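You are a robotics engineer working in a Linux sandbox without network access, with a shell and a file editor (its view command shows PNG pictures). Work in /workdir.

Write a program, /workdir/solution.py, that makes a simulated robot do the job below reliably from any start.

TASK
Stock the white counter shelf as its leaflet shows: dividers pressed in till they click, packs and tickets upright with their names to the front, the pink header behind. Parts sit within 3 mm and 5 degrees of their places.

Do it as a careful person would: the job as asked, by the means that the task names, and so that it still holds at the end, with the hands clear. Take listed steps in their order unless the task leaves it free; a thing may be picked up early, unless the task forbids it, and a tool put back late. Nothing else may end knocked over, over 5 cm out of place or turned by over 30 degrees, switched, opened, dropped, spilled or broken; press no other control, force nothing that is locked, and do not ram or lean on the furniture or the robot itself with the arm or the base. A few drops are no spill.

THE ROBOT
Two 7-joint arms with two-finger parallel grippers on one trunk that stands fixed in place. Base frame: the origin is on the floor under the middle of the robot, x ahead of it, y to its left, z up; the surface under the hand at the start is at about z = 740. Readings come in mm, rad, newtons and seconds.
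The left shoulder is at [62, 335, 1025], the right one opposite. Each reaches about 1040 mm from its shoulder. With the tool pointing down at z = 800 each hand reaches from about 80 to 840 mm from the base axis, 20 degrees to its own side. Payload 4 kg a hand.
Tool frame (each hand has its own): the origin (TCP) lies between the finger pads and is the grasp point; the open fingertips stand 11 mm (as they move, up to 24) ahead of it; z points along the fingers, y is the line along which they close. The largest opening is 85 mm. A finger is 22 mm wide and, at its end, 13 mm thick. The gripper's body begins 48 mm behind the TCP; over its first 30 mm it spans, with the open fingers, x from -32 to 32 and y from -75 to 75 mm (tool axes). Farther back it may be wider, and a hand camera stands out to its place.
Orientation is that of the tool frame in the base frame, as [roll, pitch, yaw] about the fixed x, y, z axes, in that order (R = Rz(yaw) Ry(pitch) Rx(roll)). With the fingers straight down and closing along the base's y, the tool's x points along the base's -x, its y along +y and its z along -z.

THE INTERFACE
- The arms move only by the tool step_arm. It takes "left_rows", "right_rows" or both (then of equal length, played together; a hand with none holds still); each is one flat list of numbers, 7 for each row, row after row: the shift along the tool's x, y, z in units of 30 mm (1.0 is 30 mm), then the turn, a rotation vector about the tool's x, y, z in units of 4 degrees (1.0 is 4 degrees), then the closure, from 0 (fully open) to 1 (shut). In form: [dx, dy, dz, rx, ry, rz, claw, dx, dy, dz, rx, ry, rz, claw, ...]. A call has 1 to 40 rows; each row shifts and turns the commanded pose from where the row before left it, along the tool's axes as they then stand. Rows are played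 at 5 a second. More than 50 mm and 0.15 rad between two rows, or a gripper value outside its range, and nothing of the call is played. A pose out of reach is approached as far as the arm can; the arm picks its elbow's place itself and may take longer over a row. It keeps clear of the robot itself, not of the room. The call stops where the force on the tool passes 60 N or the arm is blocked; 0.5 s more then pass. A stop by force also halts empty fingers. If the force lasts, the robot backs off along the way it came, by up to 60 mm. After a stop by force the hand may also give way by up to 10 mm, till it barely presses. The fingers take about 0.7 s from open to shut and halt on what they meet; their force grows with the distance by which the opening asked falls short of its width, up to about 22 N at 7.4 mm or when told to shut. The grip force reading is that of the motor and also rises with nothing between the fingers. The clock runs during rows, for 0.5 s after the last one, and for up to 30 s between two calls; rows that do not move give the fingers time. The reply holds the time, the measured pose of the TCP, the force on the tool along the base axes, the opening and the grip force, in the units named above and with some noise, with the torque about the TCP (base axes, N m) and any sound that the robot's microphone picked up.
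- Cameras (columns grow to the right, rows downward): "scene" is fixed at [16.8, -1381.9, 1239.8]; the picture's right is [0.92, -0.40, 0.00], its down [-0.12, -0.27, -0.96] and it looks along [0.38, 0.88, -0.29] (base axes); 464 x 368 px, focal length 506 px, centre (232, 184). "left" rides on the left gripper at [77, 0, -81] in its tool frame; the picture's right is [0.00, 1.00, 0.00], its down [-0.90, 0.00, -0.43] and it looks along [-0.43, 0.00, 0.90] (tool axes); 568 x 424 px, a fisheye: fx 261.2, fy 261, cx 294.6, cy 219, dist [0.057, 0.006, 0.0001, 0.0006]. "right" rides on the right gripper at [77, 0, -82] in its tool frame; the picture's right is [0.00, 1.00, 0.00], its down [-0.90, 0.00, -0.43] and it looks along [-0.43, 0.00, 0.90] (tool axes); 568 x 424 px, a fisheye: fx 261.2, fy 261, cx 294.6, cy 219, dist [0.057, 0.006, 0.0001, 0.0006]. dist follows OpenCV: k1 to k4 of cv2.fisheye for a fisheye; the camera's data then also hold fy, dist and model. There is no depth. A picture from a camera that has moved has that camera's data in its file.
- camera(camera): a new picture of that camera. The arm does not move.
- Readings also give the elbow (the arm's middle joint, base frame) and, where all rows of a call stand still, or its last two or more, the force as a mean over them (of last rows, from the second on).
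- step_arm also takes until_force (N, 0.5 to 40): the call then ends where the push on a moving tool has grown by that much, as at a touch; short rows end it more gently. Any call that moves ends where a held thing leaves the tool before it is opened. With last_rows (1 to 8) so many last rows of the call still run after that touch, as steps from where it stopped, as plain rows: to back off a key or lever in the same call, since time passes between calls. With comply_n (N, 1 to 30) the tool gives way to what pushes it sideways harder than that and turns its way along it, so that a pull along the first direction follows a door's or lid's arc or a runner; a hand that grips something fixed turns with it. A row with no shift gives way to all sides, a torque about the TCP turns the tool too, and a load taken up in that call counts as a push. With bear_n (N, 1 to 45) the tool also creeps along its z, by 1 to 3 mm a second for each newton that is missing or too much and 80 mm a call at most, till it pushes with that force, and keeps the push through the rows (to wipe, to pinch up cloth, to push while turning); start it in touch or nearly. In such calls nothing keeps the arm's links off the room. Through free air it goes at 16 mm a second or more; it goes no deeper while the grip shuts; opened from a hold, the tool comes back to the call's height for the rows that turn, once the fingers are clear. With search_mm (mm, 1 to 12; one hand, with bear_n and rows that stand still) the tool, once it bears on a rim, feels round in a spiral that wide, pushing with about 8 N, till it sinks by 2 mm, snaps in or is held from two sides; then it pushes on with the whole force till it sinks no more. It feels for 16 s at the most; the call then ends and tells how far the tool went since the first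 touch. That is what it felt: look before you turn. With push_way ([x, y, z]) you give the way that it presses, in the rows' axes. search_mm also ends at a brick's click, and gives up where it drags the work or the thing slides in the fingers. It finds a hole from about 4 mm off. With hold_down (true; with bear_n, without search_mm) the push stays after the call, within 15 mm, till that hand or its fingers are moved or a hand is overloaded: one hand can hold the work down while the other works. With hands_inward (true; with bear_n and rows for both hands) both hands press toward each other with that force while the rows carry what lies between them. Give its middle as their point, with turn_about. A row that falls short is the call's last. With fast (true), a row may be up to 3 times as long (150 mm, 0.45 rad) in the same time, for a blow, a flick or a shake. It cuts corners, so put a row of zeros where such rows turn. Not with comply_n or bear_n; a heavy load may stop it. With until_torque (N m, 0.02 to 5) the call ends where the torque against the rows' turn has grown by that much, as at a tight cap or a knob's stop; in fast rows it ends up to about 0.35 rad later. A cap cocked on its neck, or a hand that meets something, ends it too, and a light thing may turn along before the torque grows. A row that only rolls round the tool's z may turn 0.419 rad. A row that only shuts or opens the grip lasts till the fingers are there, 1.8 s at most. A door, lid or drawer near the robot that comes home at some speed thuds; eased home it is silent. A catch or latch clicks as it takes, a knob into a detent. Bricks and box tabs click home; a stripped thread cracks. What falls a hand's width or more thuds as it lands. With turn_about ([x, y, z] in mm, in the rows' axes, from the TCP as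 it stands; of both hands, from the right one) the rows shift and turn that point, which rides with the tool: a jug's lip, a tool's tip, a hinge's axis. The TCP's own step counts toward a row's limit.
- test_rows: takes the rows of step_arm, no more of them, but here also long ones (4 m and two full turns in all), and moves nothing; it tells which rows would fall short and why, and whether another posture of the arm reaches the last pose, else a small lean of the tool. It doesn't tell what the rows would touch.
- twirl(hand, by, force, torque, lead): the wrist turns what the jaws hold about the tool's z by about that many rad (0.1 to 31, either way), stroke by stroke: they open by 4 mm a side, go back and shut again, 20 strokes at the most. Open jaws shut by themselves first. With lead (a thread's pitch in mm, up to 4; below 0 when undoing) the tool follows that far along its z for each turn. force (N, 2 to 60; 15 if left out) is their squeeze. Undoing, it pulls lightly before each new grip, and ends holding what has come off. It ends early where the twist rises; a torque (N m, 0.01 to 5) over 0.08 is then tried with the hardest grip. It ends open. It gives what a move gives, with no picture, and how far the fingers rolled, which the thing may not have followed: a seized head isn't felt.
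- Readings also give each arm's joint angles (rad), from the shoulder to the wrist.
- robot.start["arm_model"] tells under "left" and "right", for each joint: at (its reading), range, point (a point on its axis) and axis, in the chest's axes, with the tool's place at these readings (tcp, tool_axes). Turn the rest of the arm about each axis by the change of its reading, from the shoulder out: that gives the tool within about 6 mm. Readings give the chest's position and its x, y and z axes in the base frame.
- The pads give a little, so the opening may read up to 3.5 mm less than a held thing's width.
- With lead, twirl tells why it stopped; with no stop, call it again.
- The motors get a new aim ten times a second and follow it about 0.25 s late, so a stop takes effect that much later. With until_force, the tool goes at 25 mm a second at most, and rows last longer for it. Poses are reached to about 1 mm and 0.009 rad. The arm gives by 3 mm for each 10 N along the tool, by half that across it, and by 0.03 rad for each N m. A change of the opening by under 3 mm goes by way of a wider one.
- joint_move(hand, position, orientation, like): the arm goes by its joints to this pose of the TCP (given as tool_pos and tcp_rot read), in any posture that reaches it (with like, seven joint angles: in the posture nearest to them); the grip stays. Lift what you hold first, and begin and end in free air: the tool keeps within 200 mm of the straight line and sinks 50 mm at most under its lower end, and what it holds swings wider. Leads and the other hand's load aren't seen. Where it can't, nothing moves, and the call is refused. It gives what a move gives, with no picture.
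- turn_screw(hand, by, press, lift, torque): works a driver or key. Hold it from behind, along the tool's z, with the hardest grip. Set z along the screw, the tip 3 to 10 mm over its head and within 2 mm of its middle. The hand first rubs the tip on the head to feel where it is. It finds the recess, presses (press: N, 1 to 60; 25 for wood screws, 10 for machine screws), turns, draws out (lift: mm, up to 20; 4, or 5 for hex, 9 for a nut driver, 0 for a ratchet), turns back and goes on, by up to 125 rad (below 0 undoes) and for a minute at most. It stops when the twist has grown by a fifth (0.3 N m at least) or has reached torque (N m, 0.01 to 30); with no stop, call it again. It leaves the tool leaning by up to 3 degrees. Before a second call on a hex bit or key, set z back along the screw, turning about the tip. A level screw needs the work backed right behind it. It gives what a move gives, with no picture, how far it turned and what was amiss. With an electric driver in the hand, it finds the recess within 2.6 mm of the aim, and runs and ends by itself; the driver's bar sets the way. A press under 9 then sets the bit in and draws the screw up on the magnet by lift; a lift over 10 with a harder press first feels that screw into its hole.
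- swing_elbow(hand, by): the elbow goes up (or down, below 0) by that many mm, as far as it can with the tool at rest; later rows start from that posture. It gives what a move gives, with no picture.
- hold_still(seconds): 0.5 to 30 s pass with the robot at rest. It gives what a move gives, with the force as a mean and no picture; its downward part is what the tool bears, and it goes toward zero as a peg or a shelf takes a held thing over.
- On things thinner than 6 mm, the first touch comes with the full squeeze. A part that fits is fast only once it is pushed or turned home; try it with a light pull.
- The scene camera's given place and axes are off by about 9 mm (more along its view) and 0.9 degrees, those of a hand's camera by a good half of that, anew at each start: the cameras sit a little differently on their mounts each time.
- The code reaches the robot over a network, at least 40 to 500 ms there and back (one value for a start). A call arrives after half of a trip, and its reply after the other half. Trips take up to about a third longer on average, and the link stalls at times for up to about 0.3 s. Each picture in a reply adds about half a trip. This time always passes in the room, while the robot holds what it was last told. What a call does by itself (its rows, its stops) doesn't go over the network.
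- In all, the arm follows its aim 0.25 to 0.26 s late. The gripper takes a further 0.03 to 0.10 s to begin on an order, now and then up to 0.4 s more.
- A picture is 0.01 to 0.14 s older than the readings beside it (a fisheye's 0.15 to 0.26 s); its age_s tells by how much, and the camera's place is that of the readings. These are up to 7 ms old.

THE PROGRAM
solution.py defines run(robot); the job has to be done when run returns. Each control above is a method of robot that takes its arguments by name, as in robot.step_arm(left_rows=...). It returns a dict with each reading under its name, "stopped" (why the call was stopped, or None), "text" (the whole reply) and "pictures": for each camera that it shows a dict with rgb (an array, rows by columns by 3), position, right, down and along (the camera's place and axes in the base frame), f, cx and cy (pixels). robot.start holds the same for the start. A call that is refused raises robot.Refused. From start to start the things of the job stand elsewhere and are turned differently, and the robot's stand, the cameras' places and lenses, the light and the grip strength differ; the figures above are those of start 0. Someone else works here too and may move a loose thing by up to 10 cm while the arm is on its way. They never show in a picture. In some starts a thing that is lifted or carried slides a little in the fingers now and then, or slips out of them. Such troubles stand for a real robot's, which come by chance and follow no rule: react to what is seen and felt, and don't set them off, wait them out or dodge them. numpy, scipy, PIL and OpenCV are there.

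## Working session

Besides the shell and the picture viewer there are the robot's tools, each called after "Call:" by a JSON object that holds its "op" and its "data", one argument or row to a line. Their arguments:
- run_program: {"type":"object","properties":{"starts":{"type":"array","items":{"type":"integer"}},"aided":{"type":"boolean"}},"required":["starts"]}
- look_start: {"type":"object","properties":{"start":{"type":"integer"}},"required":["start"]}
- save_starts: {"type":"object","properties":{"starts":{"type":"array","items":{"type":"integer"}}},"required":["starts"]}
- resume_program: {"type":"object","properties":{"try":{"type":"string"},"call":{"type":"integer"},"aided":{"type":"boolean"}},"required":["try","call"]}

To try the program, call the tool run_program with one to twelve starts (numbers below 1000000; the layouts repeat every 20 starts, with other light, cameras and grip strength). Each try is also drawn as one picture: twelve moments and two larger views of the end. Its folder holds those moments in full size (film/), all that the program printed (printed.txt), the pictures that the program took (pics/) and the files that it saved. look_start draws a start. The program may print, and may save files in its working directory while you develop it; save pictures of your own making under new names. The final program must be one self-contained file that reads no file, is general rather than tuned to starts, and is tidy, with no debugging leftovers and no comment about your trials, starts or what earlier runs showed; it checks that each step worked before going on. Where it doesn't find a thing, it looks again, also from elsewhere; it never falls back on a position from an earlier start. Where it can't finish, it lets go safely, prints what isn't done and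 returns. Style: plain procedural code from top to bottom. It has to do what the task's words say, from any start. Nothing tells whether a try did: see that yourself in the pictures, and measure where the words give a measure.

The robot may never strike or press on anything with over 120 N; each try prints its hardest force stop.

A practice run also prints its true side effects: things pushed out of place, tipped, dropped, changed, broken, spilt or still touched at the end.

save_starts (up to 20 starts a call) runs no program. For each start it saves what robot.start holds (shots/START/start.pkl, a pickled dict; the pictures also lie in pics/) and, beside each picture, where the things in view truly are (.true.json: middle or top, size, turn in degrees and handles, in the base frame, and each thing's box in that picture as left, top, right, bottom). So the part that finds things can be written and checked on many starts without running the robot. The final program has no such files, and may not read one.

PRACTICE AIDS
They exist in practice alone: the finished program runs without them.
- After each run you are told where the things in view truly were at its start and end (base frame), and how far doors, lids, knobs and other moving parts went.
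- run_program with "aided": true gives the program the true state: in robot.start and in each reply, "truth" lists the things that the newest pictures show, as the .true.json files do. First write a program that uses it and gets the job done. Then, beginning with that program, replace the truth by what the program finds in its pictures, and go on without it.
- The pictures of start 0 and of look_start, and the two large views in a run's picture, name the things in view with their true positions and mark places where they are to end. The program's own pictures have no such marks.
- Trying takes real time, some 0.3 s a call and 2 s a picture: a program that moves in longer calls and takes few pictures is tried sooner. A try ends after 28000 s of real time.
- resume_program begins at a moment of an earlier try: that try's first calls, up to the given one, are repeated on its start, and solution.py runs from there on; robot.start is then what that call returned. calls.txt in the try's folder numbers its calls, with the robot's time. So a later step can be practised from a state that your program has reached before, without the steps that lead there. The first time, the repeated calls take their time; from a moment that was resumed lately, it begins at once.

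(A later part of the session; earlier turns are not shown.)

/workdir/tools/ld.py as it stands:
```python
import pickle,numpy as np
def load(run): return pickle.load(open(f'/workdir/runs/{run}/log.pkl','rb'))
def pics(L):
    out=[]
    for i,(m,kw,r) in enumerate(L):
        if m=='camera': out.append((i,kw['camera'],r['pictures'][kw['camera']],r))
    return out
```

```bash
cd /workdir && cat dev/rec.py dev/x9.py tools/lib.py tools/hist.py tools/t14.py tools/t16.py tools/t17.py; ls runs; cat runs/015_start13/notes.txt | tail -60
```

```text
# ---- development recorder (not part of the final program) ----
import pickle as _pickle, traceback as _tb, builtins as _b
_LOG = []
_TXT = []
def note(*a):
    _TXT.append('[%d] ' % (len(_LOG) - 1) + ' '.join(str(np.round(x, 2).tolist()) if isinstance(x, (np.ndarray, float, np.floating)) else str(x) for x in a))
def truth_error(part, pose):
    """truth minus belief, in the believed frame"""
    for m, kw, r in reversed(_LOG[-3:]):
        c = [t for t in r.get('truth', []) if part['kind'] in t['name'] and (part['kind'] in ('divider', 'header') or part['colour'] in t['name'])]
        if c:
            t = min(c, key=lambda t: norm(np.subtract(t['centre'], pose[:3, 3])))
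            d = apply(inv(pose), t['centre'])
            return 'T%s y%.0f t%s' % (np.round(d, 1).tolist(), (t['yaw'] - heading(pose) + 90) % 180 - 90, t['tilt'])
    return 'T?'
def truth_now(part):
    for m, kw, r in reversed(_LOG[-3:]):
        c = [t for t in r.get('truth', []) if part['kind'] in t['name'] and (part['kind'] in ('divider', 'header') or part['colour'] in t['name'])]
        if c:
            t = min(c, key=lambda t: norm(np.subtract(t['centre'], part['pose'][:3, 3])))
            return 'NOW %s yaw %s tilt %s' % (t['centre'], t['yaw'], t['tilt'])
    return 'NOW ?'
import time as _time
class _Rec:
    def __init__(self, r):
        self._r = r; self.start = r.start; self.Refused = r.Refused
        _LOG.append(('start', {}, r.start))
    def __getattr__(self, name):
        def f(**kw):
            try:
                out = getattr(self._r, name)(**kw)
            except self._r.Refused as e:
                _LOG.append((name, kw, {'refused': str(e)})); note('REFUSED', name, e); raise
            _LOG.append((name, kw, out))
            extra = [l for l in out['text'].split('\n') if not l.startswith(('t:', 'left', 'right', 'chest', 'taken', 'stops so far', 'stopped in'))]
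            if name != 'test_rows' and (extra or out.get('stopped')) and not (not extra and 'changed by as much' in out['stopped']): note('   >>', (out.get('stopped') or '')[:90], [e[:120] for e in extra])
            return out
        return f
_run = run
def run(robot):
    t0 = _time.time()
    try:
        _run(_Rec(robot))
    except Exception:
        _TXT.append(_tb.format_exc()); print(_tb.format_exc()[-700:])
    finally:
        note('END real', _time.time() - t0, 'cpu', _time.process_time(), 'sim', reading.get('t'))
        _pickle.dump(_LOG, open('log.pkl', 'wb')); open('notes.txt', 'w').write('\n'.join(_TXT) + '\n')


# dev: deliberate releases to practise the recovery
_carry = carry
_count = {}
def carry(part, goal):
    kind = part['kind']
    if part.get('_dropped') or part['hand'] != 'right':
        return _carry(part, goal)
    part['_dropped'] = True
    n = _count[kind] = _count.get(kind, 0) + 1
    rng = np.random.default_rng(int(shelf['pose'][0, 3]) + n)
    hand = 'right'
    if kind == 'divider' and n == 3:
        return _carry(part, goal)
    if kind == 'divider' and n == 2:
        G = shelf['pose'] @ shift(part['place'][0] + rng.uniform(-50, 30), rng.uniform(-120, -20), 68) @ turn('z', rng.uniform(-25, 25)) @ inv(shelf['pose'] @ shift(*part['place'])) @ nearest_seat(part, part['goal'])
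        _carry(part, G)
        move(hand, G @ turn('y', rng.uniform(-14, 14)) @ inv(part['held']))
    else:
        G = free_poses(part, 'right')[0]
        G = shift(z=25) @ G
        _carry(part, G)
        tip = turn('y', 28 * rng.choice([-1, 1])) if kind == 'divider' else turn('x', 42 * rng.choice([-1, 1]))
        move(hand, G @ tip @ inv(part['held']))
    set_opening(hand, part['width'] + 25)
    note('RELEASED', name(part))
    move(hand, shift(z=50) @ tool(hand))
    raise Mishap('released')

def run(the_robot):
    global robot
    robot = the_robot
    reading.update(robot.start)
    survey()
    stock('divider')
    part = min([p for p in parts if p['kind'] == 'pack'], key=lambda p: norm(apply(inv(shelf['pose']), p['pose'][:3, 3]) - [60, -160, 0]))
    part.update(place=places_of(part)[0], looks=0, pressed=False, clicked=False)
    put_in(part)
    print([(name(p), p['done']) for p in parts if p['place']])
import sys,types,pickle,os
sys.path.insert(0,'/workdir/tools')
from ld import *
from mont import mont
import cv2
def module(parts=('p1_base','p2_see')):
    M=types.ModuleType('M'); src='\n\n'.join(open(f'/workdir/dev/{p}.py').read() for p in parts)
    open('/tmp/M.py','w').write(src); exec(compile(src,'/tmp/M.py','exec'),M.__dict__); M.note=lambda *a:None; return M
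class Fake:
    def __init__(s,r): s.r=r
    def camera(s,camera): return s.r
def views_of(M,L):
    V=[]
    M.wood_tone.clear()
    for h in M.HANDS: M.mount[h]=np.eye(4)
    for i,(m,kw,r) in enumerate(L):
        if 'right_tool_pos' in r: M.reading.clear(); M.reading.update(r)
        if m=='camera' and kw['camera']!='scene':
            M.robot=Fake(r); v=M.look(kw['camera']); v['i']=i; v['truth']=r.get('truth'); V.append(v)
    return V
def all_truth(L):
    d={}
    for m,kw,r in L:
        for t in r.get('truth',[]): d[(t['name'],tuple(t['centre']))]=t
    return list(d.values())
def draw(M,v,pts,scale=1.5,col=(0,0,255),im=None,r=.9):
    if im is None: im=cv2.resize(v['picture']['rgb'][...,::-1],None,fx=scale,fy=scale,interpolation=cv2.INTER_CUBIC)
    for p in (M.project(v,pts) if pts.shape[1]==3 else pts):
        if abs(p).max()<3000: cv2.circle(im,tuple(np.round(((p+.5)*scale-.5)*16).astype(int).tolist()),int(r*16),col,-1,cv2.LINE_AA,4)
    return im
SURVEY=['008_start%d'%s for s in(14,15,22,33,39,45,48,52)]
np.set_printoptions(suppress=True,linewidth=200,precision=3)
ALL=('p1_base','p2_see','p3_room','p4_find','p5_job')
def tpart(M,t):
    n=t['name'];k=[k for k in('pack','divider','ticket','header') if k in n]
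    if not k: return None
    k=k[0];c=n.split()[0] if k!='divider' else 'black'
    z=t['centre'][2]-(.25 if k=='pack' else 0)
    return dict(kind=k,colour=c,pose=M.shift(t['centre'][0],t['centre'][1],z)@M.turn('z',t['yaw']),place=None,hand=None)
def scene(M,run,upto=64):
    """survey views, calibrated; the shelf pose; true parts"""
    L=load(run)
    if run.startswith('008'): upto=len(L)
    V=views_of(M,L[:upto]); f=f'/workdir/runs/{run}/cal.pkl'
    if not os.path.exists(f):
        t=[t for t in L[0][2]['truth'] if 'shelf' in t['name']][0]
        S=M.shift(*t['centre'][:2],740)@M.turn('z',t['yaw'])@M.shift(y=2)
        for h,n in(('left',3),('right',5)):
            vs=[v for v in V[2:] if v['hand']==h][:n]
            for _ in range(2): S,q=M.fit_shelf(vs,S,calibrate=True)
        pickle.dump((S,dict(M.mount)),open(f,'wb'))
    S,mt=pickle.load(open(f,'rb'));M.mount.update(mt)
    for v in V: v.pop('clear',None)
    P=[p for p in (tpart(M,t) for t in all_truth(L[:upto])) if p]
    return V,S,P
RUNS=SURVEY+['014_start%d'%s for s in(7,6,3,1)]
def state(M,run):
    """views, calibrated mounts from the notes, shelf"""
    import re,ast
    L=load(run);V=views_of(M,L)
    for line in open(f'/workdir/runs/{run}/notes.txt'):
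        m=re.match(r'\[\d+\] shelf (left|right) (\[.*?\]) (\S+) (\S+) (\[.*?\]) (\[.*?\])',line)
        if m and float(m[4])>.74:
            T=M.twist(np.r_[ast.literal_eval(m[5]),np.array(ast.literal_eval(m[6]))/1000]);M.mount[m[1]]=T
            S=M.shift(*ast.literal_eval(m[2]),740)@M.turn('z',float(m[3]))
    M.shelf['pose']=S;M.fixtures[1:]=M.shelf,M.find_leaflet(V[:2])
    for v in V: v.pop('clear',None)
    return L,V,S
def crop(M,v,pose,kind,scale=3,half=(75,55),outline=True,extra=None):
    c=M.project(v,pose[None,:3,3])[0]
    pts,_=M.outline(kind,M.apply(M.inv(pose),M.eye(v)[:3,3]),4)
    im=draw(M,v,M.apply(pose,pts) if outline else np.zeros((0,3)),scale=scale,r=.8)
    if extra is not None: im=cv2.resize((255*extra).astype(np.uint8),im.shape[1::-1])[...,None].repeat(3,2)
    im=cv2.copyMakeBorder(im,600,600,600,600,0);x,y=(c*scale+600).astype(int);a,b=int(half[0]*scale),int(half[1]*scale)
    return im[y-b:y+b,x-a:x+a]
import sys;sys.path.insert(0,'/workdir/tools')
from ld import *
def hist(run,a,b,name,h='right'):
    L=load(run);last=None
    for i in range(a,min(b,len(L))):
        m,kw,r=L[i]
        if r.get(h+'_tool_pos'): last=np.array(r[h+'_tool_pos'])
        c=[t for t in r.get('truth',[]) if name in t['name']]
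        c=sorted(c,key=lambda t:np.linalg.norm(np.array(t['centre'])-last))[:1] if last is not None else c
        print(i,m[:4],len(kw.get(h+'_rows',[]))//7,kw.get('until_force',''),r.get(h+'_tool_pos'),r.get(h+'_gripper_width'),'F',r.get(h+'_ft_force'),r.get(h+'_wrist_torque'),[(t['centre'],t['yaw'],t['tilt']) for t in c],(r.get('stopped') or '').replace('(right hand): the force on the tool changed by as much','')[:30],r.get('heard',''))
if __name__=='__main__': hist(sys.argv[1],int(sys.argv[2]),int(sys.argv[3]),sys.argv[4],*sys.argv[5:])
from lib import *
import time
M=module(ALL);M.note=print
V,S,P=scene(M,'014_start6')
M.shelf['pose']=S;M.fixtures[1:]=M.shelf,M.find_leaflet(V[:2]);M.parts+=P
mid=np.array([t['pose'][:3,3] for t in P+[M.shelf]]);M.work_area[:]=M.box(mid[:,0].min()+20,S[0,3]+70,mid[:,1].min(),mid[:,1].max(),740,740)
M.can_move=lambda *a:True
M.BOXES['g']=M.gripper_boxes(23)+[M.box(38,100,-28,28,-125,-68),M.box(-46,46,-46,46,-330,-150)]
for kind in('divider','pack','ticket','header'):
    p=[p for p in P if p['kind']==kind][0];p['place']=M.places_of(p)[0];keep=p['pose']
    for rest in M.lying(kind)[3::15]:
        p['pose']=M.shift(470,-10,740)@rest
        t0=time.time();h,c=M.next_grip(p,p['pose'])
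        if not c: print(kind,'none');continue
        g=c[0];p['held']=M.inv(g['pose'])
        pose,gr=M.meeting(p)
        M.BOXES['g']=M.gripper_boxes(gr['opening'])+M.BOXES['g'][-2:]
        print(kind,h,g['pose'][:3,3],g['opening'],'meet',pose[:3,3],gr['pose'][:3,3],gr['opening'],'wrists',M.wrist_turn('left',pose@g['pose']).round(),M.wrist_turn('right',pose@gr['pose']).round(),'gap',M.room_for(g['width'],[pose@g['pose']],[dict(kind='g',pose=pose@gr['pose'])]).round(1),len(M.free_poses(p,'left')),round(time.time()-t0,1))
    p['pose']=keep
from lib import *
M=module(ALL)
L,V,S=state(M,'015_start2')
T=M.shift(320,-178,744.5)@M.turn('z',92)@M.turn('y',-96)
T2=M.shift(322.59, -177.83, 744.68)@M.turn('z',-87.89)@M.turn('y',97)
vs=[v for v in V if 72<v['i']<=86]
ims=[crop(M,v,T2,'divider',2,(85,65),outline=False) for v in vs]+[crop(M,v,T2,'divider',2,(85,65),extra=M.share(v,['black'])) for v in vs]
L,V,S=state(M,'015_start0')
T=M.shift(333,-159.7,766)@M.turn('z',-58.2)
vs=[v for v in V if 122<v['i']<=136]
ims+=[crop(M,v,T,'divider',2,(85,65)) for v in vs]
cv2.imwrite('/workdir/view/a.png',mont(ims,5,1))
from lib import *
M=module(ALL)
L,V,S=state(M,'015_start2')
vs=[v for v in V if 72<v['i']<=82]+[v for v in V if 87<v['i']<=97]
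T=M.shift(320,-178,744.5)@M.turn('z',-88)@M.turn('y',96)
T,q=M.fit_part(dict(kind='divider',colour='black'),vs,T,[10,10,0,0,0,.2],rough=False);print(T[:3,3],q)
ims=[]
for v in vs[:4]:
    g=np.stack(np.meshgrid(np.linspace(-70,70,701),np.linspace(35,-35,351)),-1)
    pts=M.apply(T,np.dstack([0*g[...,0]-1.5,g[...,0],g[...,1]]))
    im=M.sample(v['picture']['rgb'],M.project(v,pts),cv2.INTER_CUBIC)[...,::-1].copy()
    for y,z in M.blade()[:,1:]: cv2.circle(im,(int((y+70)*5),int((35-z)*5)),2,(0,0,255),-1)
    o=M.apply(M.inv(T),M.eye(v)[:3,3]);c=M.corners(M.box(-6,6,-61.5,61.5,-26,-18));c=o+(c-o)*((-1.5-o[0])/(c[:,0]-o[0]))[:,None]
    for _,y,z in c: cv2.circle(im,(int((y+70)*5),int((35-z)*5)),2,(0,255,0),-1)
    ims.append(im)
cv2.imwrite('/workdir/view/a.png',mont(ims,2,1))
002_start1
003_start0
004_start0
005_start0
005_start1
005_start2
005_start3
008_start14
008_start15
008_start22
008_start33
008_start39
008_start45
008_start48
008_start52
009_start0
010_start0
011_start0
011_start1
011_start10
011_start11
011_start2
011_start3
011_start4
011_start5
011_start6
011_start7
011_start8
011_start9
012_start0
013_start7
014_start1
014_start3
014_start6
014_start7
015_start0
015_start11
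015_start13
015_start17
015_start2
015_start4
015_start5
015_start6
[187] pressed 0.02 ['snap'] T[0.1, -0.5, 0.0] y0 t0
[191] shelf check [0.07, -0.05] 0.06 0.86
[194] fits [1.0, 0.37, 0.95]
[194] hover divider [-0.36, 2.2, 0.0] -0.43 1.0 0.06 T[1.8, 236.2, 11.0] y-11 t0
[200] closed divider right [0.06, -0.11, -0.43] 3.1 [-0.8, 0.0, 0.6]
[200] route divider [386.6, -152.57] 40.0 40.0 40.0
[206] mouth divider 0 0 28.4 [-0.76, -0.99, 28.4] T[96.0, -0.4, 0.0] y0 t0
[214]    >> stopped in row 17 (right hand): the force on the tool changed by as much as was asked; the ['heard: snap']
[215]    >> stopped in row 3 (right hand): the force on the tool changed by as much as was asked; the  ['heard: pop']
[216] mouth divider 0 1.1 1.2 [-0.45, 0.62, 1.2] T[95.9, 0.6, 0.0] y-1 t0
[221]    >> stopped in row 14 (right hand): the force on the tool changed by as much as was asked; the ['heard: snap']
[223] pressed -0.08 ['snap', 'pop', 'snap'] T[95.9, 0.6, 0.0] y-1 t0
[227] shelf check [-0.23, 1.12] -0.28 0.88
[230] hover white pack [0.05, -0.27, 0.0] 0.02 0.86 0.84 T[-0.4, 0.4, 0.2] y-0 t0
[232] closed white pack right [-0.37, 0.38, 0.15] 43.4 [-0.8, -0.3, 2.7]
[232] route white pack [407.54, -430.33] 40.0 40.0 40.0
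[235] RELEASED white pack
[236] MISHAP released
[237] DROPPED white pack [386.78, -421.74, 850.14] 0.0 NOW [351.0, -427.0, 762.0] yaw -89.0 tilt 90
[248] match white pack False [354.91, -430.22, 775.75] -57.6 0.0 0.72 0.36 [1.04, 1.1, 0.96, 1.02]
[248] match white pack True [351.3, -426.97, 762.57] 92.85 89.01 0.97 0.81 [1.77, 1.77, 1.77, 1.77, 1.58, 1.57, 1.56, 1.57]
[248] again white pack [351.3, -426.97, 762.57] 92.85 89.01 0.89 T[-0.0, -0.6, -0.3] y-2 t90
[252] hover white pack [0.38, -0.0, 0.06] -0.0 0.89 0.96 T[-0.4, -0.6, -0.4] y-2 t90
[254] MISHAP the fingers met something at the white pack
[264] match white pack False [350.43, -427.47, 775.75] -64.07 0.0 0.72 0.35 [1.0, 1.07, 1.0, 1.07]
[264] match white pack True [351.35, -426.84, 762.52] 86.43 90.5 0.96 0.82 [1.78, 1.94, 1.78, 1.75, 1.46, 1.46, 1.45, 1.46]
[264] again white pack [351.35, -426.84, 762.52] 86.43 90.5 0.89 T[0.2, -0.5, 0.4] y5 t90
[268] hover white pack [0.13, -0.0, 0.01] 0.0 0.88 0.96 T[0.0, -0.5, 0.4] y5 t90
[270] MISHAP the fingers met something at the white pack
[280] match white pack False [351.73, -428.86, 775.75] -66.63 0.0 0.71 0.34 [1.01, 1.06, 0.99, 1.03]
[280] match white pack True [351.1, -426.98, 762.48] -76.75 89.26 0.95 0.83 [1.78, 1.78, 1.78, 1.75, 1.42, 1.42, 1.42, 1.41]
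[280] again white pack [351.1, -426.98, 762.48] -76.75 89.26 0.89 T[0.0, 0.5, -0.1] y-12 t90
[284] hover white pack [0.01, 0.0, 0.07] -0.0 0.85 0.97 T[0.0, 0.5, -0.2] y-12 t90
[286] MISHAP the fingers met something at the white pack
[296] match white pack False [355.01, -429.67, 775.75] -58.17 0.0 0.71 0.34 [1.01, 1.07, 1.01, 1.04]
[296] match white pack True [351.3, -426.9, 762.35] 95.13 90.83 0.95 0.84 [1.78, 1.79, 1.78, 1.75, 1.46, 1.44, 1.44, 1.45]
[296] again white pack [351.3, -426.9, 762.35] 95.13 90.83 0.9 T[0.1, -0.3, 0.3] y-4 t90
[300] hover white pack [-0.11, -0.0, -0.01] 0.0 0.84 0.96 T[0.2, -0.3, 0.3] y-4 t90
[302] MISHAP the fingers met something at the white pack
[312] match white pack False [354.49, -430.43, 775.75] -56.22 0.0 0.72 0.35 [1.03, 1.09, 0.97, 1.01]
[312] match white pack True [351.24, -426.94, 762.47] 96.9 90.66 0.95 0.82 [1.77, 1.84, 1.77, 1.75, 1.45, 1.42, 1.44, 1.42]
[312] again white pack [351.24, -426.94, 762.47] 96.9 90.66 0.89 T[0.1, -0.5, 0.2] y-6 t90
[316] hover white pack [-0.13, -0.0, -0.08] 0.0 0.81 0.96 T[0.2, -0.5, 0.3] y-6 t90
[318] MISHAP the fingers met something at the white pack
[328] match white pack False [363.44, -423.61, 775.75] -80.44 0.0 0.67 0.36 [1.01, 1.03, 0.98, 1.04]
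[328] match white pack True [351.3, -426.96, 762.39] 133.03 90.31 0.95 0.85 [1.79, 1.92, 1.8, 1.77, 1.41, 1.43, 1.43, 1.43]
[328] again white pack [351.3, -426.96, 762.39] 133.03 90.31 0.9 T[0.0, -0.4, 0.3] y-42 t90
[332] hover white pack [-0.23, -0.0, -0.06] 0.0 0.87 0.97 T[0.3, -0.4, 0.4] y-42 t90
[334] MISHAP the fingers met something at the white pack
[344] match white pack False [351.69, -431.75, 775.75] -45.97 0.0 0.71 0.33 [1.03, 1.06, 0.99, 1.03]
[344] match white pack True [351.34, -426.94, 762.28] 94.47 90.53 0.95 0.83 [1.77, 1.97, 1.77, 1.75, 1.46, 1.47, 1.47, 1.47]
[344] again white pack [351.34, -426.94, 762.28] 94.47 90.53 0.89 T[0.0, -0.3, 0.3] y-3 t90
[348] hover white pack [-0.53, -0.0, -0.08] 0.0 0.86 0.95 T[0.6, -0.3, 0.4] y-3 t90
[350] MISHAP the fingers met something at the white pack
[360] match white pack False [355.43, -429.94, 775.75] -59.57 0.0 0.72 0.35 [1.01, 1.08, 1.01, 1.07]
[360] match white pack True [351.17, -426.93, 762.54] 100.9 91.26 0.95 0.83 [1.78, 1.78, 1.78, 1.76, 1.45, 1.46, 1.43, 1.45]
[360] again white pack [351.17, -426.93, 762.54] 100.9 91.26 0.89 T[0.1, -0.5, 0.2] y-10 t90
[364] hover white pack [-0.13, -0.0, -0.09] 0.01 0.86 0.96 T[0.2, -0.5, 0.3] y-9 t90
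[366] MISHAP the fingers met something at the white pack
[366] END real 1485.82 cpu 174.68 sim 1166.1
```

```bash
cd /workdir/tools && python hist.py 015_start13 248 256 "white pack" left; python hist.py 015_start13 248 256 "white pack" right; python - <<'E'
from ld import *
L=load('015_start13')
for i in (251,253,254): print(L[i][2]['text'])
print([t for t in L[252][2]['truth']])
E
```

```text
248 came 0  None None F None None []  
249 step 0  [329.0, 429.9, 1020.7] 85.2 F [0.1, 0.1, 0.0] [0.02, -0.03, 0.01] []  
250 step 0  [329.0, 429.8, 1020.7] 85.2 F [-0.7, -0.1, 0.8] [0.02, 0.02, 0.0] []  
251 step 0  [329.0, 429.8, 1020.7] 85.2 F [0.1, -0.2, -0.3] [-0.01, -0.04, 0.02] []  
252 came 0  None None F None None []  
253 step 0 5 [329.0, 429.9, 1020.7] 85.2 F [-0.2, 0.6, 0.5] [0.01, 0.01, 0.01] [] stopped in row 10  as was aske 
254 step 0 5 [329.0, 429.9, 1020.6] 85.2 F [0.6, 0.4, 0.5] [0.0, 0.02, 0.0] [] stopped in row 2  as was asked 
255 step 0  [329.0, 429.9, 1020.7] 85.2 F [-0.2, 0.6, 0.1] [0.01, 0.0, -0.04] []  
248 came 0  None None F None None []  
249 step 2  [347.0, -396.2, 925.5] 77.4 F [0.4, -1.1, -0.1] [0.01, 0.0, -0.01] []  
250 step 40  [349.4, -401.6, 819.6] 77.4 F [0.8, 0.6, -0.1] [-0.01, -0.01, 0.03] []  
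251 step 4  [350.0, -401.0, 813.5] 77.4 F [0.2, 0.5, 0.9] [0.0, 0.0, 0.0] []  
252 came 0  None None F None None []  
253 step 11 5 [350.9, -400.8, 782.0] 77.6 F [-0.5, 0.3, 1.2] [0.0, 0.09, 0.0] [] stopped in row 10  as was aske 
254 step 4 5 [351.0, -400.8, 782.1] 77.6 F [2.0, 0.2, 0.7] [-0.02, 0.02, -0.04] [] stopped in row 2  as was asked 
255 step 11  [350.7, -400.1, 879.7] 77.3 F [-0.6, 0.3, 0.0] [-0.03, 0.0, 0.01] []  
t: 782.4
left_tool_pos: [329.0, 429.8, 1020.7]
left_tcp_rot: [-3.138, -0.004, -2.171]
left_ft_force: [0.1, -0.2, -0.3]
left_wrist_torque: [-0.01, -0.04, 0.02]
left_gripper_width: 85.2
left_grasp_force: 0.1
left_joint angles: [0.358, -0.04, 0.705, 1.977, 0.023, 1.196, 2.512]
left_elbow: [47.7, 339.7, 1444.2]
right_tool_pos: [350.0, -401.0, 813.5]
right_tcp_rot: [-3.124, 0.004, -1.546]
right_ft_force: [0.2, 0.5, 0.9]
right_wrist_torque: [0.0, 0.0, 0.0]
right_gripper_width: 77.4
right_grasp_force: 0.1
right_joint angles: [0.079, 0.426, 0.426, 2.33, -0.433, 0.44, -0.84]
right_elbow: [235.4, -323.3, 1405.4]
right joints allow a turn about the tool's z of: [3.142, -5.76]
chest position: [0.0, 0.0, 1024.8]
chest axes: [[1.0, 0.0, 0.0], [0.0, 1.0, 0.0], [0.0, 0.0, 1.0]]
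t: 786.0
left_tool_pos: [329.0, 429.9, 1020.7]
left_tcp_rot: [-3.138, -0.004, -2.171]
left_ft_force: [-0.2, 0.6, 0.5]
left_wrist_torque: [0.01, 0.01, 0.01]
left_gripper_width: 85.2
left_grasp_force: 0.1
left_joint angles: [0.358, -0.04, 0.705, 1.977, 0.023, 1.196, 2.512]
left_elbow: [47.7, 339.7, 1444.2]
right_tool_pos: [350.9, -400.8, 782.0]
right_tcp_rot: [-3.128, 0.003, -1.547]
right_ft_force: [-0.5, 0.3, 1.2]
right_wrist_torque: [0.0, 0.09, 0.0]
right_gripper_width: 77.6
right_grasp_force: 0.1
right_joint angles: [-0.01, 0.518, 0.316, 2.349, -0.527, 0.326, -0.757]
right_elbow: [271.2, -337.3, 1388.2]
right joints allow a turn about the tool's z of: [3.142, -5.585]
chest position: [0.0, 0.0, 1024.8]
chest axes: [[1.0, 0.0, 0.0], [0.0, 1.0, 0.0], [0.0, 0.0, 1.0]]
stopped in row 10 (right hand): the force on the tool changed by as much as was asked; the commanded pose now lies on the row's line, as far along as the tool got
t: 787.4
left_tool_pos: [329.0, 429.9, 1020.6]
left_tcp_rot: [-3.138, -0.004, -2.173]
left_ft_force: [0.6, 0.4, 0.5]
left_wrist_torque: [0.0, 0.02, 0.0]
left_gripper_width: 85.2
left_grasp_force: 0.0
left_joint angles: [0.358, -0.04, 0.705, 1.977, 0.023, 1.196, 2.512]
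left_elbow: [47.7, 339.7, 1444.2]
right_tool_pos: [351.0, -400.8, 782.1]
right_tcp_rot: [-3.128, 0.003, -1.547]
right_ft_force: [2.0, 0.2, 0.7]
right_wrist_torque: [-0.02, 0.02, -0.04]
right_gripper_width: 77.6
right_grasp_force: 0.1
right_joint angles: [-0.01, 0.517, 0.316, 2.351, -0.529, 0.325, -0.756]
right_elbow: [268.4, -336.7, 1389.0]
right joints allow a turn about the tool's z of: [3.142, -5.585]
chest position: [0.0, 0.0, 1024.8]
chest axes: [[1.0, 0.0, 0.0], [0.0, 1.0, 0.0], [0.0, 0.0, 1.0]]
stopped in row 2 (right hand): the force on the tool changed by as much as was asked; the commanded pose now lies on the row's line, as far along as the tool got
[{'name': 'counter shelf', 'centre': [520.0, -163.0, 785.0], 'size': [392.0, 156.0, 91.0], 'yaw': -94.0, 'tilt': 0, 'foot_top_z': [740.0, 831.0]}, {'name': 'white travel pack', 'centre': [487.0, 229.0, 776.0], 'size': [84.0, 44.0, 71.0], 'yaw': 176.0, 'tilt': 0, 'foot_top_z': [740.0, 811.0]}, {'name': 'white travel pack', 'centre': [351.0, -427.0, 762.0], 'size': [84.0, 44.0, 71.0], 'yaw': -89.0, 'tilt': 90, 'foot_top_z': [740.0, 784.0]}, {'name': 'white lane ticket', 'centre': [287.0, -2.0, 766.0], 'size': [56.0, 3.0, 36.0], 'yaw': -90.0, 'tilt': 0, 'foot_top_z': [748.0, 784.0]}, {'name': 'yellow travel pack', 'centre': [549.0, -523.0, 776.0], 'size': [84.0, 43.0, 72.0], 'yaw': 3.0, 'tilt': 0, 'foot_top_z': [740.0, 812.0]}, {'name': 'yellow travel pack', 'centre': [383.0, 137.0, 776.0], 'size': [84.0, 43.0, 72.0], 'yaw': -92.0, 'tilt': 0, 'foot_top_z': [740.0, 812.0]}, {'name': 'yellow lane ticket', 'centre': [287.0, 148.0, 766.0], 'size': [56.0, 3.0, 36.0], 'yaw': -90.0, 'tilt': 0, 'foot_top_z': [748.0, 784.0]}, {'name': 'blue travel pack', 'centre': [434.0, -541.0, 776.0], 'size': [84.0, 44.0, 71.0], 'yaw': -111.0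, 'tilt': 0, 'foot_top_z': [740.0, 811.0]}, {'name': 'blue travel pack', 'centre': [526.0, 127.0, 776.0], 'size': [84.0, 44.0, 71.0], 'yaw': -66.0, 'tilt': 0, 'foot_top_z': [740.0, 811.0]}, {'name': 'blue lane ticket', 'centre': [287.0, -77.0, 766.0], 'size': [56.0, 3.0, 36.0], 'yaw': -90.0, 'tilt': 0, 'foot_top_z': [748.0, 784.0]}, {'name': 'black travel pack', 'centre': [367.0, 251.0, 776.0], 'size': [84.0, 44.0, 72.0], 'yaw': 72.0, 'tilt': 0, 'foot_top_z': [740.0, 812.0]}, {'name': 'black travel pack', 'centre': [508.0, -429.0, 776.0], 'size': [84.0, 44.0, 72.0], 'yaw': -95.0, 'tilt': 0, 'foot_top_z': [740.0, 812.0]}, {'name': 'black lane ticket', 'centre': [287.0, 73.0, 766.0], 'size': [56.0, 3.0, 36.0], 'yaw': -90.0, 'tilt': 0, 'foot_top_z': [748.0, 784.0]}, {'name': 'pink header board', 'centre': [290.0, -475.0, 779.0], 'size': [180.0, 4.0, 62.0], 'yaw': -90.0, 'tilt': 5, 'foot_top_z': [748.0, 810.0]}, {'name': 'lane divider', 'centre': [522.0, -164.0, 777.0], 'size': [12.0, 123.0, 52.0], 'yaw': -94.0, 'tilt': 0, 'foot_top_z': [751.0, 803.0]}, {'name': 'lane divider', 'centre': [516.0, -259.0, 777.0], 'size': [12.0, 123.0, 52.0], 'yaw': -94.0, 'tilt': 0, 'foot_top_z': [751.0, 803.0]}]
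```

```bash
cd /workdir && grep -h -E "snap|pop|mouth|deeper|MISHAP" runs/015_start{0,11,2,6}/notes.txt | cut -c1-60,100-220 | sed 's/stopped in row//' | head -120
```

```text
[71] MISHAP released
[151] mouth divider 0 0 22.8 [1.17, 0.29, 22.8] T[0.7, -2.6,
[158] mouth divider 0 1.1 22.7 [0.5, 1.68, 22.7] T[0.7, -1.6
[165] mouth divider 0 -1.1 23.1 [0.01, -0.37, 23.1] T[0.8, -
[169] mouth divider 1.3 0 22.7 [0.31, 0.54, 22.7] T[0.7, -2.
[176] mouth divider -1.3 0 22.9 [-0.64, 2.29, 22.9] T[-0.4, 
[183] mouth divider 0 2.2 22.8 [0.72, 2.11, 22.8] T[0.6, -0.
[187] mouth divider 0 -2.2 23.2 [-0.22, -0.84, 23.2] T[-0.2,
[194] mouth divider 0 0 23.0 [0.94, -0.07, 23.0] T[0.8, -3.6
[201] mouth divider 2.5 0.6 22.9 [1.3, 0.7, 22.9] T[1.7, -2.
[206] mouth divider -2.5 0.6 23.2 [-1.97, 1.2, 23.2] T[-1.3,
[213] mouth divider 0 3.3 22.3 [1.16, 4.14, 22.3] T[0.5, 1.4
[220] mouth divider 0 -3.3 23.0 [0.15, -3.11, 23.01] T[-0.0,
[221] MISHAP the divider did not go in
[255] mouth divider 0 0 1.1 [0.26, -0.39, 1.1] T[-0.6, -0.4,
[260]    >>  14 (right hand): the force on thethe ['heard: snap']
[262] pressed -0.28 ['snap'] T[-0.6, 0.6, 0.0] y0 t0
[278] MISHAP released
[347]    >>  31 (right hand): the force on thethe ['heard: snap']
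[348] mouth divider 0 0 0.43 [0.8, 0.49, 0.43] T[-0.3, -0.1,
[355] pressed 0.02 ['snap'] T[-0.3, -0.1, 0.0] y0 t0
[376] mouth divider 0 0 5.2 [0.19, -0.69, 5.16] T[96.5, -0.0
[377]    >>  ['heard: snap']
[377] deeper -0.0
[384] pressed -0.08 ['snap'] T[96.5, -0.0, 0.0] y0 t0
[391] MISHAP the white pack is not where it was
[412] MISHAP released
[68] MISHAP the right hand fell short
[128] mouth divider 0 0 29.4 [0.28, -0.83, 29.4] T[0.7, -0.3
[134] mouth divider 0 1.1 29.5 [-0.09, 1.67, 29.5] T[-0.3, 1
[141]    >>  17 (right hand): the force on thethe ['heard: snap']
[142] mouth divider 0 -1.1 -0.4 [0.49, 0.92, -0.39] T[0.7, 0
[149] pressed -0.08 ['snap'] T[0.7, 0.7, 0.0] y1 t0
[163] MISHAP released
[180] MISHAP the part slipped out of the fingers
[236]    >>  4 (right hand): the force on the he  ['heard: snap']
[237] mouth divider 0 0 7.1 [0.48, -1.2, 7.1] T[-0.5, 1.2, 0
[244] pressed -0.08 ['snap'] T[-0.5, 1.2, 0.0] y0 t0
[259] mouth divider 0 0 6.9 [-0.98, -0.07, 6.9] T[96.6, -1.3
[260]    >>  11 (right hand): the force on thethe ['heard: snap']
[261] deeper -0.0
[266]    >>  13 (right hand): the force on thethe ['heard: pop']
[268] MISHAP the right hand fell short
[269] MISHAP the right hand fell short
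[289]    >>  4 (right hand): the force on the he  ['heard: snap']
[290] mouth divider 0 0 -0.2 [0.72, 0.44, -0.2] T[-96.6, 1.3
[295]    >>  13 (right hand): the force on thethe ['heard: pop']
[297] MISHAP the right hand fell short
[298] MISHAP the right hand fell short
[313]    >>  ['heard: snap']
[314]    >>  ['heard: pop']
[319]    >>  32 (right hand): the force on thethe ['heard: snap']
[320] mouth divider 0 0 0.4 [0.58, 1.34, 0.4] T[-96.6, 1.3, 
[326]    >>  6 (right hand): the force on the he  ['heard: pop']
[328] MISHAP the right hand fell short
[329] MISHAP the right hand fell short
[354]    >>  34 (right hand): the force on thethe ['heard: snap']
[355] mouth divider 0 0 0.2 [0.63, 0.8, 0.2] T[96.6, -1.3, 0
[361]    >>  6 (right hand): the force on the he  ['heard: pop']
[362] MISHAP the right hand fell short
[363] MISHAP the right hand fell short
[382]    >>  ['heard: snap']
[383]    >>  ['heard: pop']
[386]    >>  34 (right hand): the force on thethe ['heard: snap']
[387] mouth divider 0 0 -0.9 [0.72, 0.72, -0.9] T[96.6, -1.3
[394] pressed -0.08 ['snap', 'pop', 'snap', 'pop', 'snap', 'ap', 'pop', 'snap'] T[96.6, -1.3, 0.0] y0 t0
[411] MISHAP released
[70] MISHAP released
[86] MISHAP the divider is not where it was
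[124] MISHAP the divider was not found
[133] MISHAP released
[177] mouth divider 0 0 1.0 [0.14, -0.15, 1.0] T[0.6, -0.1, 
[182]    >>  13 (right hand): the force on thethe ['heard: snap']
[184] pressed -0.08 ['snap'] T[0.5, -1.1, 0.0] y-0 t0
[201] mouth divider 0 0 6.3 [-0.32, -0.73, 6.3] T[-96.9, 1.3
[202]    >>  13 (right hand): the force on thethe ['heard: snap']
[203] deeper -0.0
[210] pressed -0.08 ['snap'] T[-96.9, 1.3, 0.0] y-0 t0
[223] MISHAP the right hand fell short
[71] MISHAP released
[92] MISHAP no hand can take the divider
[110] MISHAP no hand can take the divider
[123] MISHAP released
[170] mouth divider 0 0 29.2 [-0.07, -0.38, 29.2] T[0.4, -0.
[179] mouth divider 0 1.1 15.0 [-0.69, 0.02, 15.0] T[-0.6, -
[180]    >>  20 (right hand): the force on thethe ['heard: snap']
[181]    >>  8 (right hand): the force on the he  ['heard: pop']
[181] deeper 0.1
[186]    >>  13 (right hand): the force on thethe ['heard: snap']
[187]    >>  6 (right hand): the force on the he  ['heard: pop']
[189] MISHAP the right hand fell short
[190] MISHAP the right hand fell short
[209]    >>  ['heard: snap']
[210]    >>  ['heard: pop']
[213]    >>  33 (right hand): the force on thethe ['heard: snap']
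[214] mouth divider 0 0 -0.1 [-0.53, 1.08, -0.1] T[0.6, 0.1,
[221] pressed -0.08 ['snap', 'pop', 'snap', 'pop', 'snap', '
[241] mouth divider 0 0 4.9 [0.08, -0.16, 4.9] T[-95.7, 0.3,
[242]    >>  10 (right hand): the force on thethe ['heard: snap']
[243] deeper 0.3
[250] pressed 0.12 ['snap'] T[-95.7, 0.3, 0.0] y0 t0
[265] MISHAP released
```

```bash
cd /workdir/tools && python hist.py 015_start11 256 270 divider | cut -c1-220; echo; python hist.py 015_start11 286 299 divider | cut -c1-220; echo;  python hist.py 015_start11 386 395 divider | cut -c1-220; echo; python hist.py 015_start6 176 190 divider | cut -c1-220;  python - <<'E'
from ld import *
L=load('015_start11')
for i in (260,266): print(L[i][2]['text'])
E
```

```text
256 step 3  [509.5, -102.6, 828.6] 3.2 F [-3.4, 0.2, -0.1] [0.02, 0.08, 0.05] [([510.0, -199.0, 777.0], -89.0, 0)]  
257 step 3  [509.6, -102.5, 828.9] 3.2 F [-4.0, 0.2, 0.7] [0.01, 0.09, -0.03] [([510.0, -199.0, 777.0], -89.0, 0)]  
258 step 37 4 [509.8, -100.6, 806.5] 3.2 F [-5.2, -0.4, 1.2] [-0.08, 0.09, -0.04] [([510.0, -199.0, 777.0], -89.0, 0)] stopped in row 25  as was aske 
259 step 14 4 [509.4, -101.3, 805.7] 3.2 F [-2.7, -0.5, -0.4] [0.01, 0.1, -0.01] [([510.0, -199.0, 777.0], -89.0, 0)] stopped in row 5  as was asked 
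260 step 13 10 [509.1, -103.0, 798.8] 3.2 F [-2.4, -3.1, 0.8] [-0.05, 0.03, 0.0] [([510.0, -199.0, 777.0], -89.0, 0)] stopped in row 11  as was aske snap
261 step 7 10 [509.2, -102.9, 798.8] 3.2 F [-5.0, -1.9, 1.6] [-0.01, -0.15, 0.01] [([510.0, -199.0, 777.0], -89.0, 0)] stopped in row 6  as was asked 
262 step 2  [509.1, -103.0, 798.8] 11.9 F [-0.2, 0.5, 0.9] [0.01, -0.02, 0.0] [([510.0, -199.0, 777.0], -89.0, 0)]  
263 step 9  [511.0, -101.3, 837.7] 11.9 F [-1.2, 0.4, 0.9] [-0.01, 0.01, 0.02] [([510.0, -199.0, 777.0], -89.0, 0)]  
264 step 2  [510.9, -101.4, 837.6] 0.0 F [-0.5, 0.3, -0.2] [0.01, -0.02, 0.03] [([510.0, -199.0, 777.0], -89.0, 0)]  
265 step 31  [509.5, -102.5, 838.8] 0.0 F [0.1, -0.5, -0.2] [-0.01, -0.01, 0.01] [([510.0, -199.0, 777.0], -89.0, 0)]  
266 step 16 10 [509.6, -101.8, 826.9] 0.0 F [-1.0, -0.4, 1.6] [0.03, 0.02, 0.0] [([510.0, -199.0, 777.0], -89.0, 0)] stopped in row 13  as was aske pop
267 step 8 10 [509.7, -102.1, 826.8] 0.0 F [-0.6, 0.8, 2.0] [-0.01, 0.01, 0.01] [([510.0, -199.0, 777.0], -89.0, 0)] stopped in row 6  as was asked 
268 step 8 20 [509.6, -101.4, 826.5] 0.0 F [-4.2, -0.8, 18.1] [0.0, 0.09, -0.01] [([510.0, -199.0, 777.0], -89.0, 0)]  
269 step 8  [509.5, -101.3, 870.1] 0.0 F [0.5, 0.8, 0.4] [-0.01, 0.0, 0.0] [([510.0, -199.0, 777.0], -89.0, 0)]  

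286 step 22  [502.7, -103.2, 828.3] 3.1 F [0.3, 0.3, -0.1] [-0.03, -0.04, 0.01] [([510.0, -199.0, 777.0], -89.0, 0)]  
287 step 4  [510.2, -102.5, 829.2] 3.1 F [0.9, -0.9, -0.2] [-0.01, -0.01, -0.01] [([510.0, -199.0, 777.0], -89.0, 0)]  
288 step 36 4 [510.3, -102.6, 800.7] 3.1 F [0.8, 0.7, -0.1] [0.0, 0.0, 0.01] [([510.0, -199.0, 777.0], -89.0, 0)] stopped in row 33  as was aske 
289 step 8 4 [510.2, -103.1, 799.3] 3.1 F [-0.4, -0.3, -0.1] [-0.06, 0.0, 0.01] [([510.0, -199.0, 777.0], -89.0, 0)] stopped in row 4  as was asked snap
290 step 6 4 [510.2, -103.1, 799.3] 3.1 F [0.2, -0.9, 1.1] [-0.04, 0.03, 0.01] [([510.0, -199.0, 777.0], -89.0, 0)] stopped in row 4  as was asked 
291 step 2  [510.2, -103.1, 799.3] 12.0 F [0.1, 0.6, 0.8] [0.02, -0.02, -0.03] [([510.0, -199.0, 777.0], -89.0, 0)]  
292 step 9  [510.2, -103.1, 836.5] 12.0 F [-0.2, -0.2, 0.5] [0.03, -0.01, 0.01] [([510.0, -199.0, 777.0], -89.0, 0)]  
293 step 2  [510.2, -103.1, 836.4] 0.1 F [0.7, 1.2, -0.4] [-0.01, -0.03, 0.02] [([510.0, -199.0, 777.0], -89.0, 0)]  
294 step 31  [509.3, -102.1, 840.3] 0.1 F [0.2, 0.9, 0.1] [0.05, 0.01, -0.01] [([510.0, -199.0, 777.0], -89.0, 0)]  
295 step 17 10 [509.9, -101.7, 826.9] 0.1 F [-0.3, -0.1, 1.3] [0.01, 0.02, -0.02] [([510.0, -199.0, 777.0], -89.0, 0)] stopped in row 13  as was aske pop
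296 step 8 10 [509.5, -101.8, 826.9] 0.1 F [-0.3, -0.4, 1.6] [0.03, -0.01, 0.02] [([510.0, -199.0, 777.0], -89.0, 0)] stopped in row 6  as was asked 
297 step 8 20 [509.7, -101.5, 826.4] 0.1 F [-4.6, -0.9, 16.6] [0.0, 0.15, -0.02] [([510.0, -199.0, 777.0], -89.0, 0)]  
298 step 8  [508.9, -103.1, 871.6] 0.1 F [0.1, -0.1, -1.1] [0.0, -0.03, 0.0] [([510.0, -199.0, 777.0], -89.0, 0)]  

386 step 37 4 [510.1, -103.1, 798.9] 3.5 F [0.6, -0.1, -2.6] [-0.08, 0.02, 0.0] [([510.0, -199.0, 777.0], -89.0, 0)] stopped in row 34  as was aske snap
387 step 6 4 [510.1, -103.1, 798.9] 3.5 F [-1.1, 0.7, -0.1] [-0.01, 0.0, 0.02] [([510.0, -199.0, 777.0], -89.0, 0)] stopped in row 5  as was asked 
388 step 2  [509.2, -102.6, 798.9] 11.7 F [0.3, 0.2, 0.4] [-0.01, -0.02, 0.0] [([510.0, -199.0, 777.0], -89.0, 0)]  
389 step 9  [509.8, -102.5, 836.3] 11.7 F [-0.5, 0.1, 0.1] [0.0, -0.01, 0.02] [([510.0, -199.0, 777.0], -89.0, 0)]  
390 step 2  [509.8, -102.5, 836.2] 0.2 F [-0.7, -1.0, 0.0] [-0.02, -0.04, 0.0] [([510.0, -199.0, 777.0], -89.0, 0)]  
391 step 31  [509.9, -101.9, 839.1] 0.2 F [-0.5, -0.1, -0.1] [0.0, 0.03, 0.01] [([510.0, -199.0, 777.0], -89.0, 0)]  
392 step 16 10 [510.0, -103.4, 826.9] 0.2 F [0.4, -0.2, 0.5] [0.02, 0.02, 0.01] [([510.0, -199.0, 777.0], -89.0, 0)] stopped in row 14  as was aske 
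393 step 8 10 [510.2, -103.2, 826.9] 0.2 F [-0.9, 0.3, 1.1] [0.0, 0.0, 0.01] [([510.0, -199.0, 777.0], -89.0, 0)] stopped in row 6  as was asked 
394 step 7  [509.8, -102.6, 856.4] 0.2 F [0.0, 0.1, 0.0] [-0.01, -0.01, -0.02] [([510.0, -199.0, 777.0], -89.0, 0)]  

176 step 35 4 [612.9, -97.1, 825.4] 3.1 F [-0.7, 0.1, 0.1] [0.0, 0.04, -0.04] [([613.0, -97.0, 803.0], -88.0, 0)] stopped in row 7  as was asked 
177 step 33 4 [612.9, -96.2, 817.0] 3.1 F [-2.1, -0.3, 0.7] [0.03, 0.1, -0.01] [([613.0, -96.0, 795.0], -88.0, 0)] stopped in row 10  as was aske 
178 step 24 4 [613.3, -96.6, 814.5] 3.1 F [-2.5, 0.3, 0.6] [0.04, 0.08, -0.02] [([613.0, -97.0, 792.0], -88.0, 1)] stopped in row 5  as was asked 
179 step 22 4 [613.4, -97.0, 814.2] 3.1 F [-4.1, -0.6, 0.9] [0.01, 0.05, -0.01] [([613.0, -97.0, 792.0], -88.0, 1)] stopped in row 4  as was asked 
180 step 21 10 [612.4, -96.9, 799.2] 3.1 F [-6.3, -1.5, 0.8] [0.03, -0.15, 0.05] [([613.0, -97.0, 777.0], -88.0, 0)] stopped in row 20  as was aske snap
181 step 9 10 [612.9, -97.1, 799.3] 3.1 F [-1.5, -1.3, -0.9] [-0.02, 0.05, -0.03] [([613.0, -97.0, 777.0], -88.0, 0)] stopped in row 8  as was asked pop
182 step 2  [615.2, -97.0, 799.3] 12.1 F [-0.4, -0.2, 0.8] [0.01, -0.04, 0.03] [([613.0, -97.0, 777.0], -88.0, 0)]  
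183 step 9  [615.1, -97.5, 838.4] 12.1 F [0.2, -0.2, 0.4] [0.02, -0.02, 0.02] [([613.0, -97.0, 777.0], -88.0, 0)]  
184 step 2  [615.1, -97.5, 838.3] 0.0 F [-0.2, -0.3, 1.1] [0.0, 0.01, 0.0] [([613.0, -97.0, 777.0], -88.0, 0)]  
185 step 31  [613.2, -97.4, 837.4] 0.0 F [0.4, 0.4, 0.0] [0.0, 0.01, -0.01] [([613.0, -97.0, 777.0], -88.0, 0)]  
186 step 15 10 [612.4, -97.7, 826.9] 0.0 F [-1.0, -0.5, 1.0] [0.0, 0.02, -0.01] [([613.0, -97.0, 777.0], -88.0, 0)] stopped in row 13  as was aske snap
187 step 8 10 [613.5, -96.9, 827.0] 0.0 F [0.1, -0.1, 0.4] [0.02, -0.01, 0.02] [([613.0, -97.0, 777.0], -88.0, 0)] stopped in row 6  as was asked pop
188 step 8 10 [613.2, -96.8, 827.0] 0.0 F [-0.1, -0.7, 1.0] [0.01, -0.01, -0.02] [([613.0, -97.0, 777.0], -88.0, 1)] stopped in row 6  as was asked 
189 step 8 20 [613.6, -96.8, 826.6] 0.0 F [-2.7, -0.3, 14.5] [-0.03, 0.1, -0.03] [([613.0, -97.0, 777.0], -88.0, 0)]  
t: 730.2
left_tool_pos: [330.1, 431.0, 1019.9]
left_tcp_rot: [-3.138, 0.0, -2.175]
left_ft_force: [-0.1, 0.0, 0.5]
left_wrist_torque: [-0.01, 0.04, -0.03]
left_gripper_width: 85.3
left_grasp_force: 0.0
left_joint angles: [0.372, -0.038, 0.721, 1.977, 0.024, 1.19, 2.513]
left_elbow: [46.7, 339.4, 1448.6]
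right_tool_pos: [509.1, -103.0, 798.8]
right_tcp_rot: [3.139, -0.002, 0.016]
right_ft_force: [-2.4, -3.1, 0.8]
right_wrist_torque: [-0.05, 0.03, 0.0]
right_gripper_width: 3.2
right_grasp_force: 25.1
right_joint angles: [0.853, 0.815, 0.641, 1.648, -0.597, 0.883, 0.042]
right_elbow: [267.8, -99.1, 1310.5]
right joints allow a turn about the tool's z of: [3.491, -4.363]
chest position: [-0.0, 0.1, 1024.9]
chest axes: [[1.0, 0.0, 0.0001], [0.0, 1.0, 0.0001], [-0.0001, -0.0001, 1.0]]
heard: snap
stopped in row 11 (right hand): the force on the tool changed by as much as was asked; the commanded pose now lies on the row's line, as far along as the tool got
t: 747.5
left_tool_pos: [330.1, 431.1, 1019.9]
left_tcp_rot: [-3.138, 0.0, -2.175]
left_ft_force: [0.0, -0.3, 0.9]
left_wrist_torque: [0.03, -0.05, -0.01]
left_gripper_width: 85.3
left_grasp_force: 0.1
left_joint angles: [0.372, -0.038, 0.721, 1.977, 0.024, 1.19, 2.513]
left_elbow: [46.7, 339.4, 1448.6]
right_tool_pos: [509.6, -101.8, 826.9]
right_tcp_rot: [-3.14, -0.001, 1.59]
right_ft_force: [-1.0, -0.4, 1.6]
right_wrist_torque: [0.03, 0.02, 0.0]
right_gripper_width: 0.0
right_grasp_force: 19.7
right_joint angles: [0.627, 0.705, 0.26, 1.611, -0.225, 0.855, 1.312]
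right_elbow: [284.6, -172.0, 1345.9]
right joints allow a turn about the tool's z of: [5.061, -2.793]
chest position: [-0.0, 0.1, 1024.9]
chest axes: [[1.0, 0.0, 0.0], [0.0, 1.0, 0.0], [0.0, 0.0, 1.0]]
heard: pop
stopped in row 13 (right hand): the force on the tool changed by as much as was asked; the commanded pose now lies on the row's line, as far along as the tool got
```

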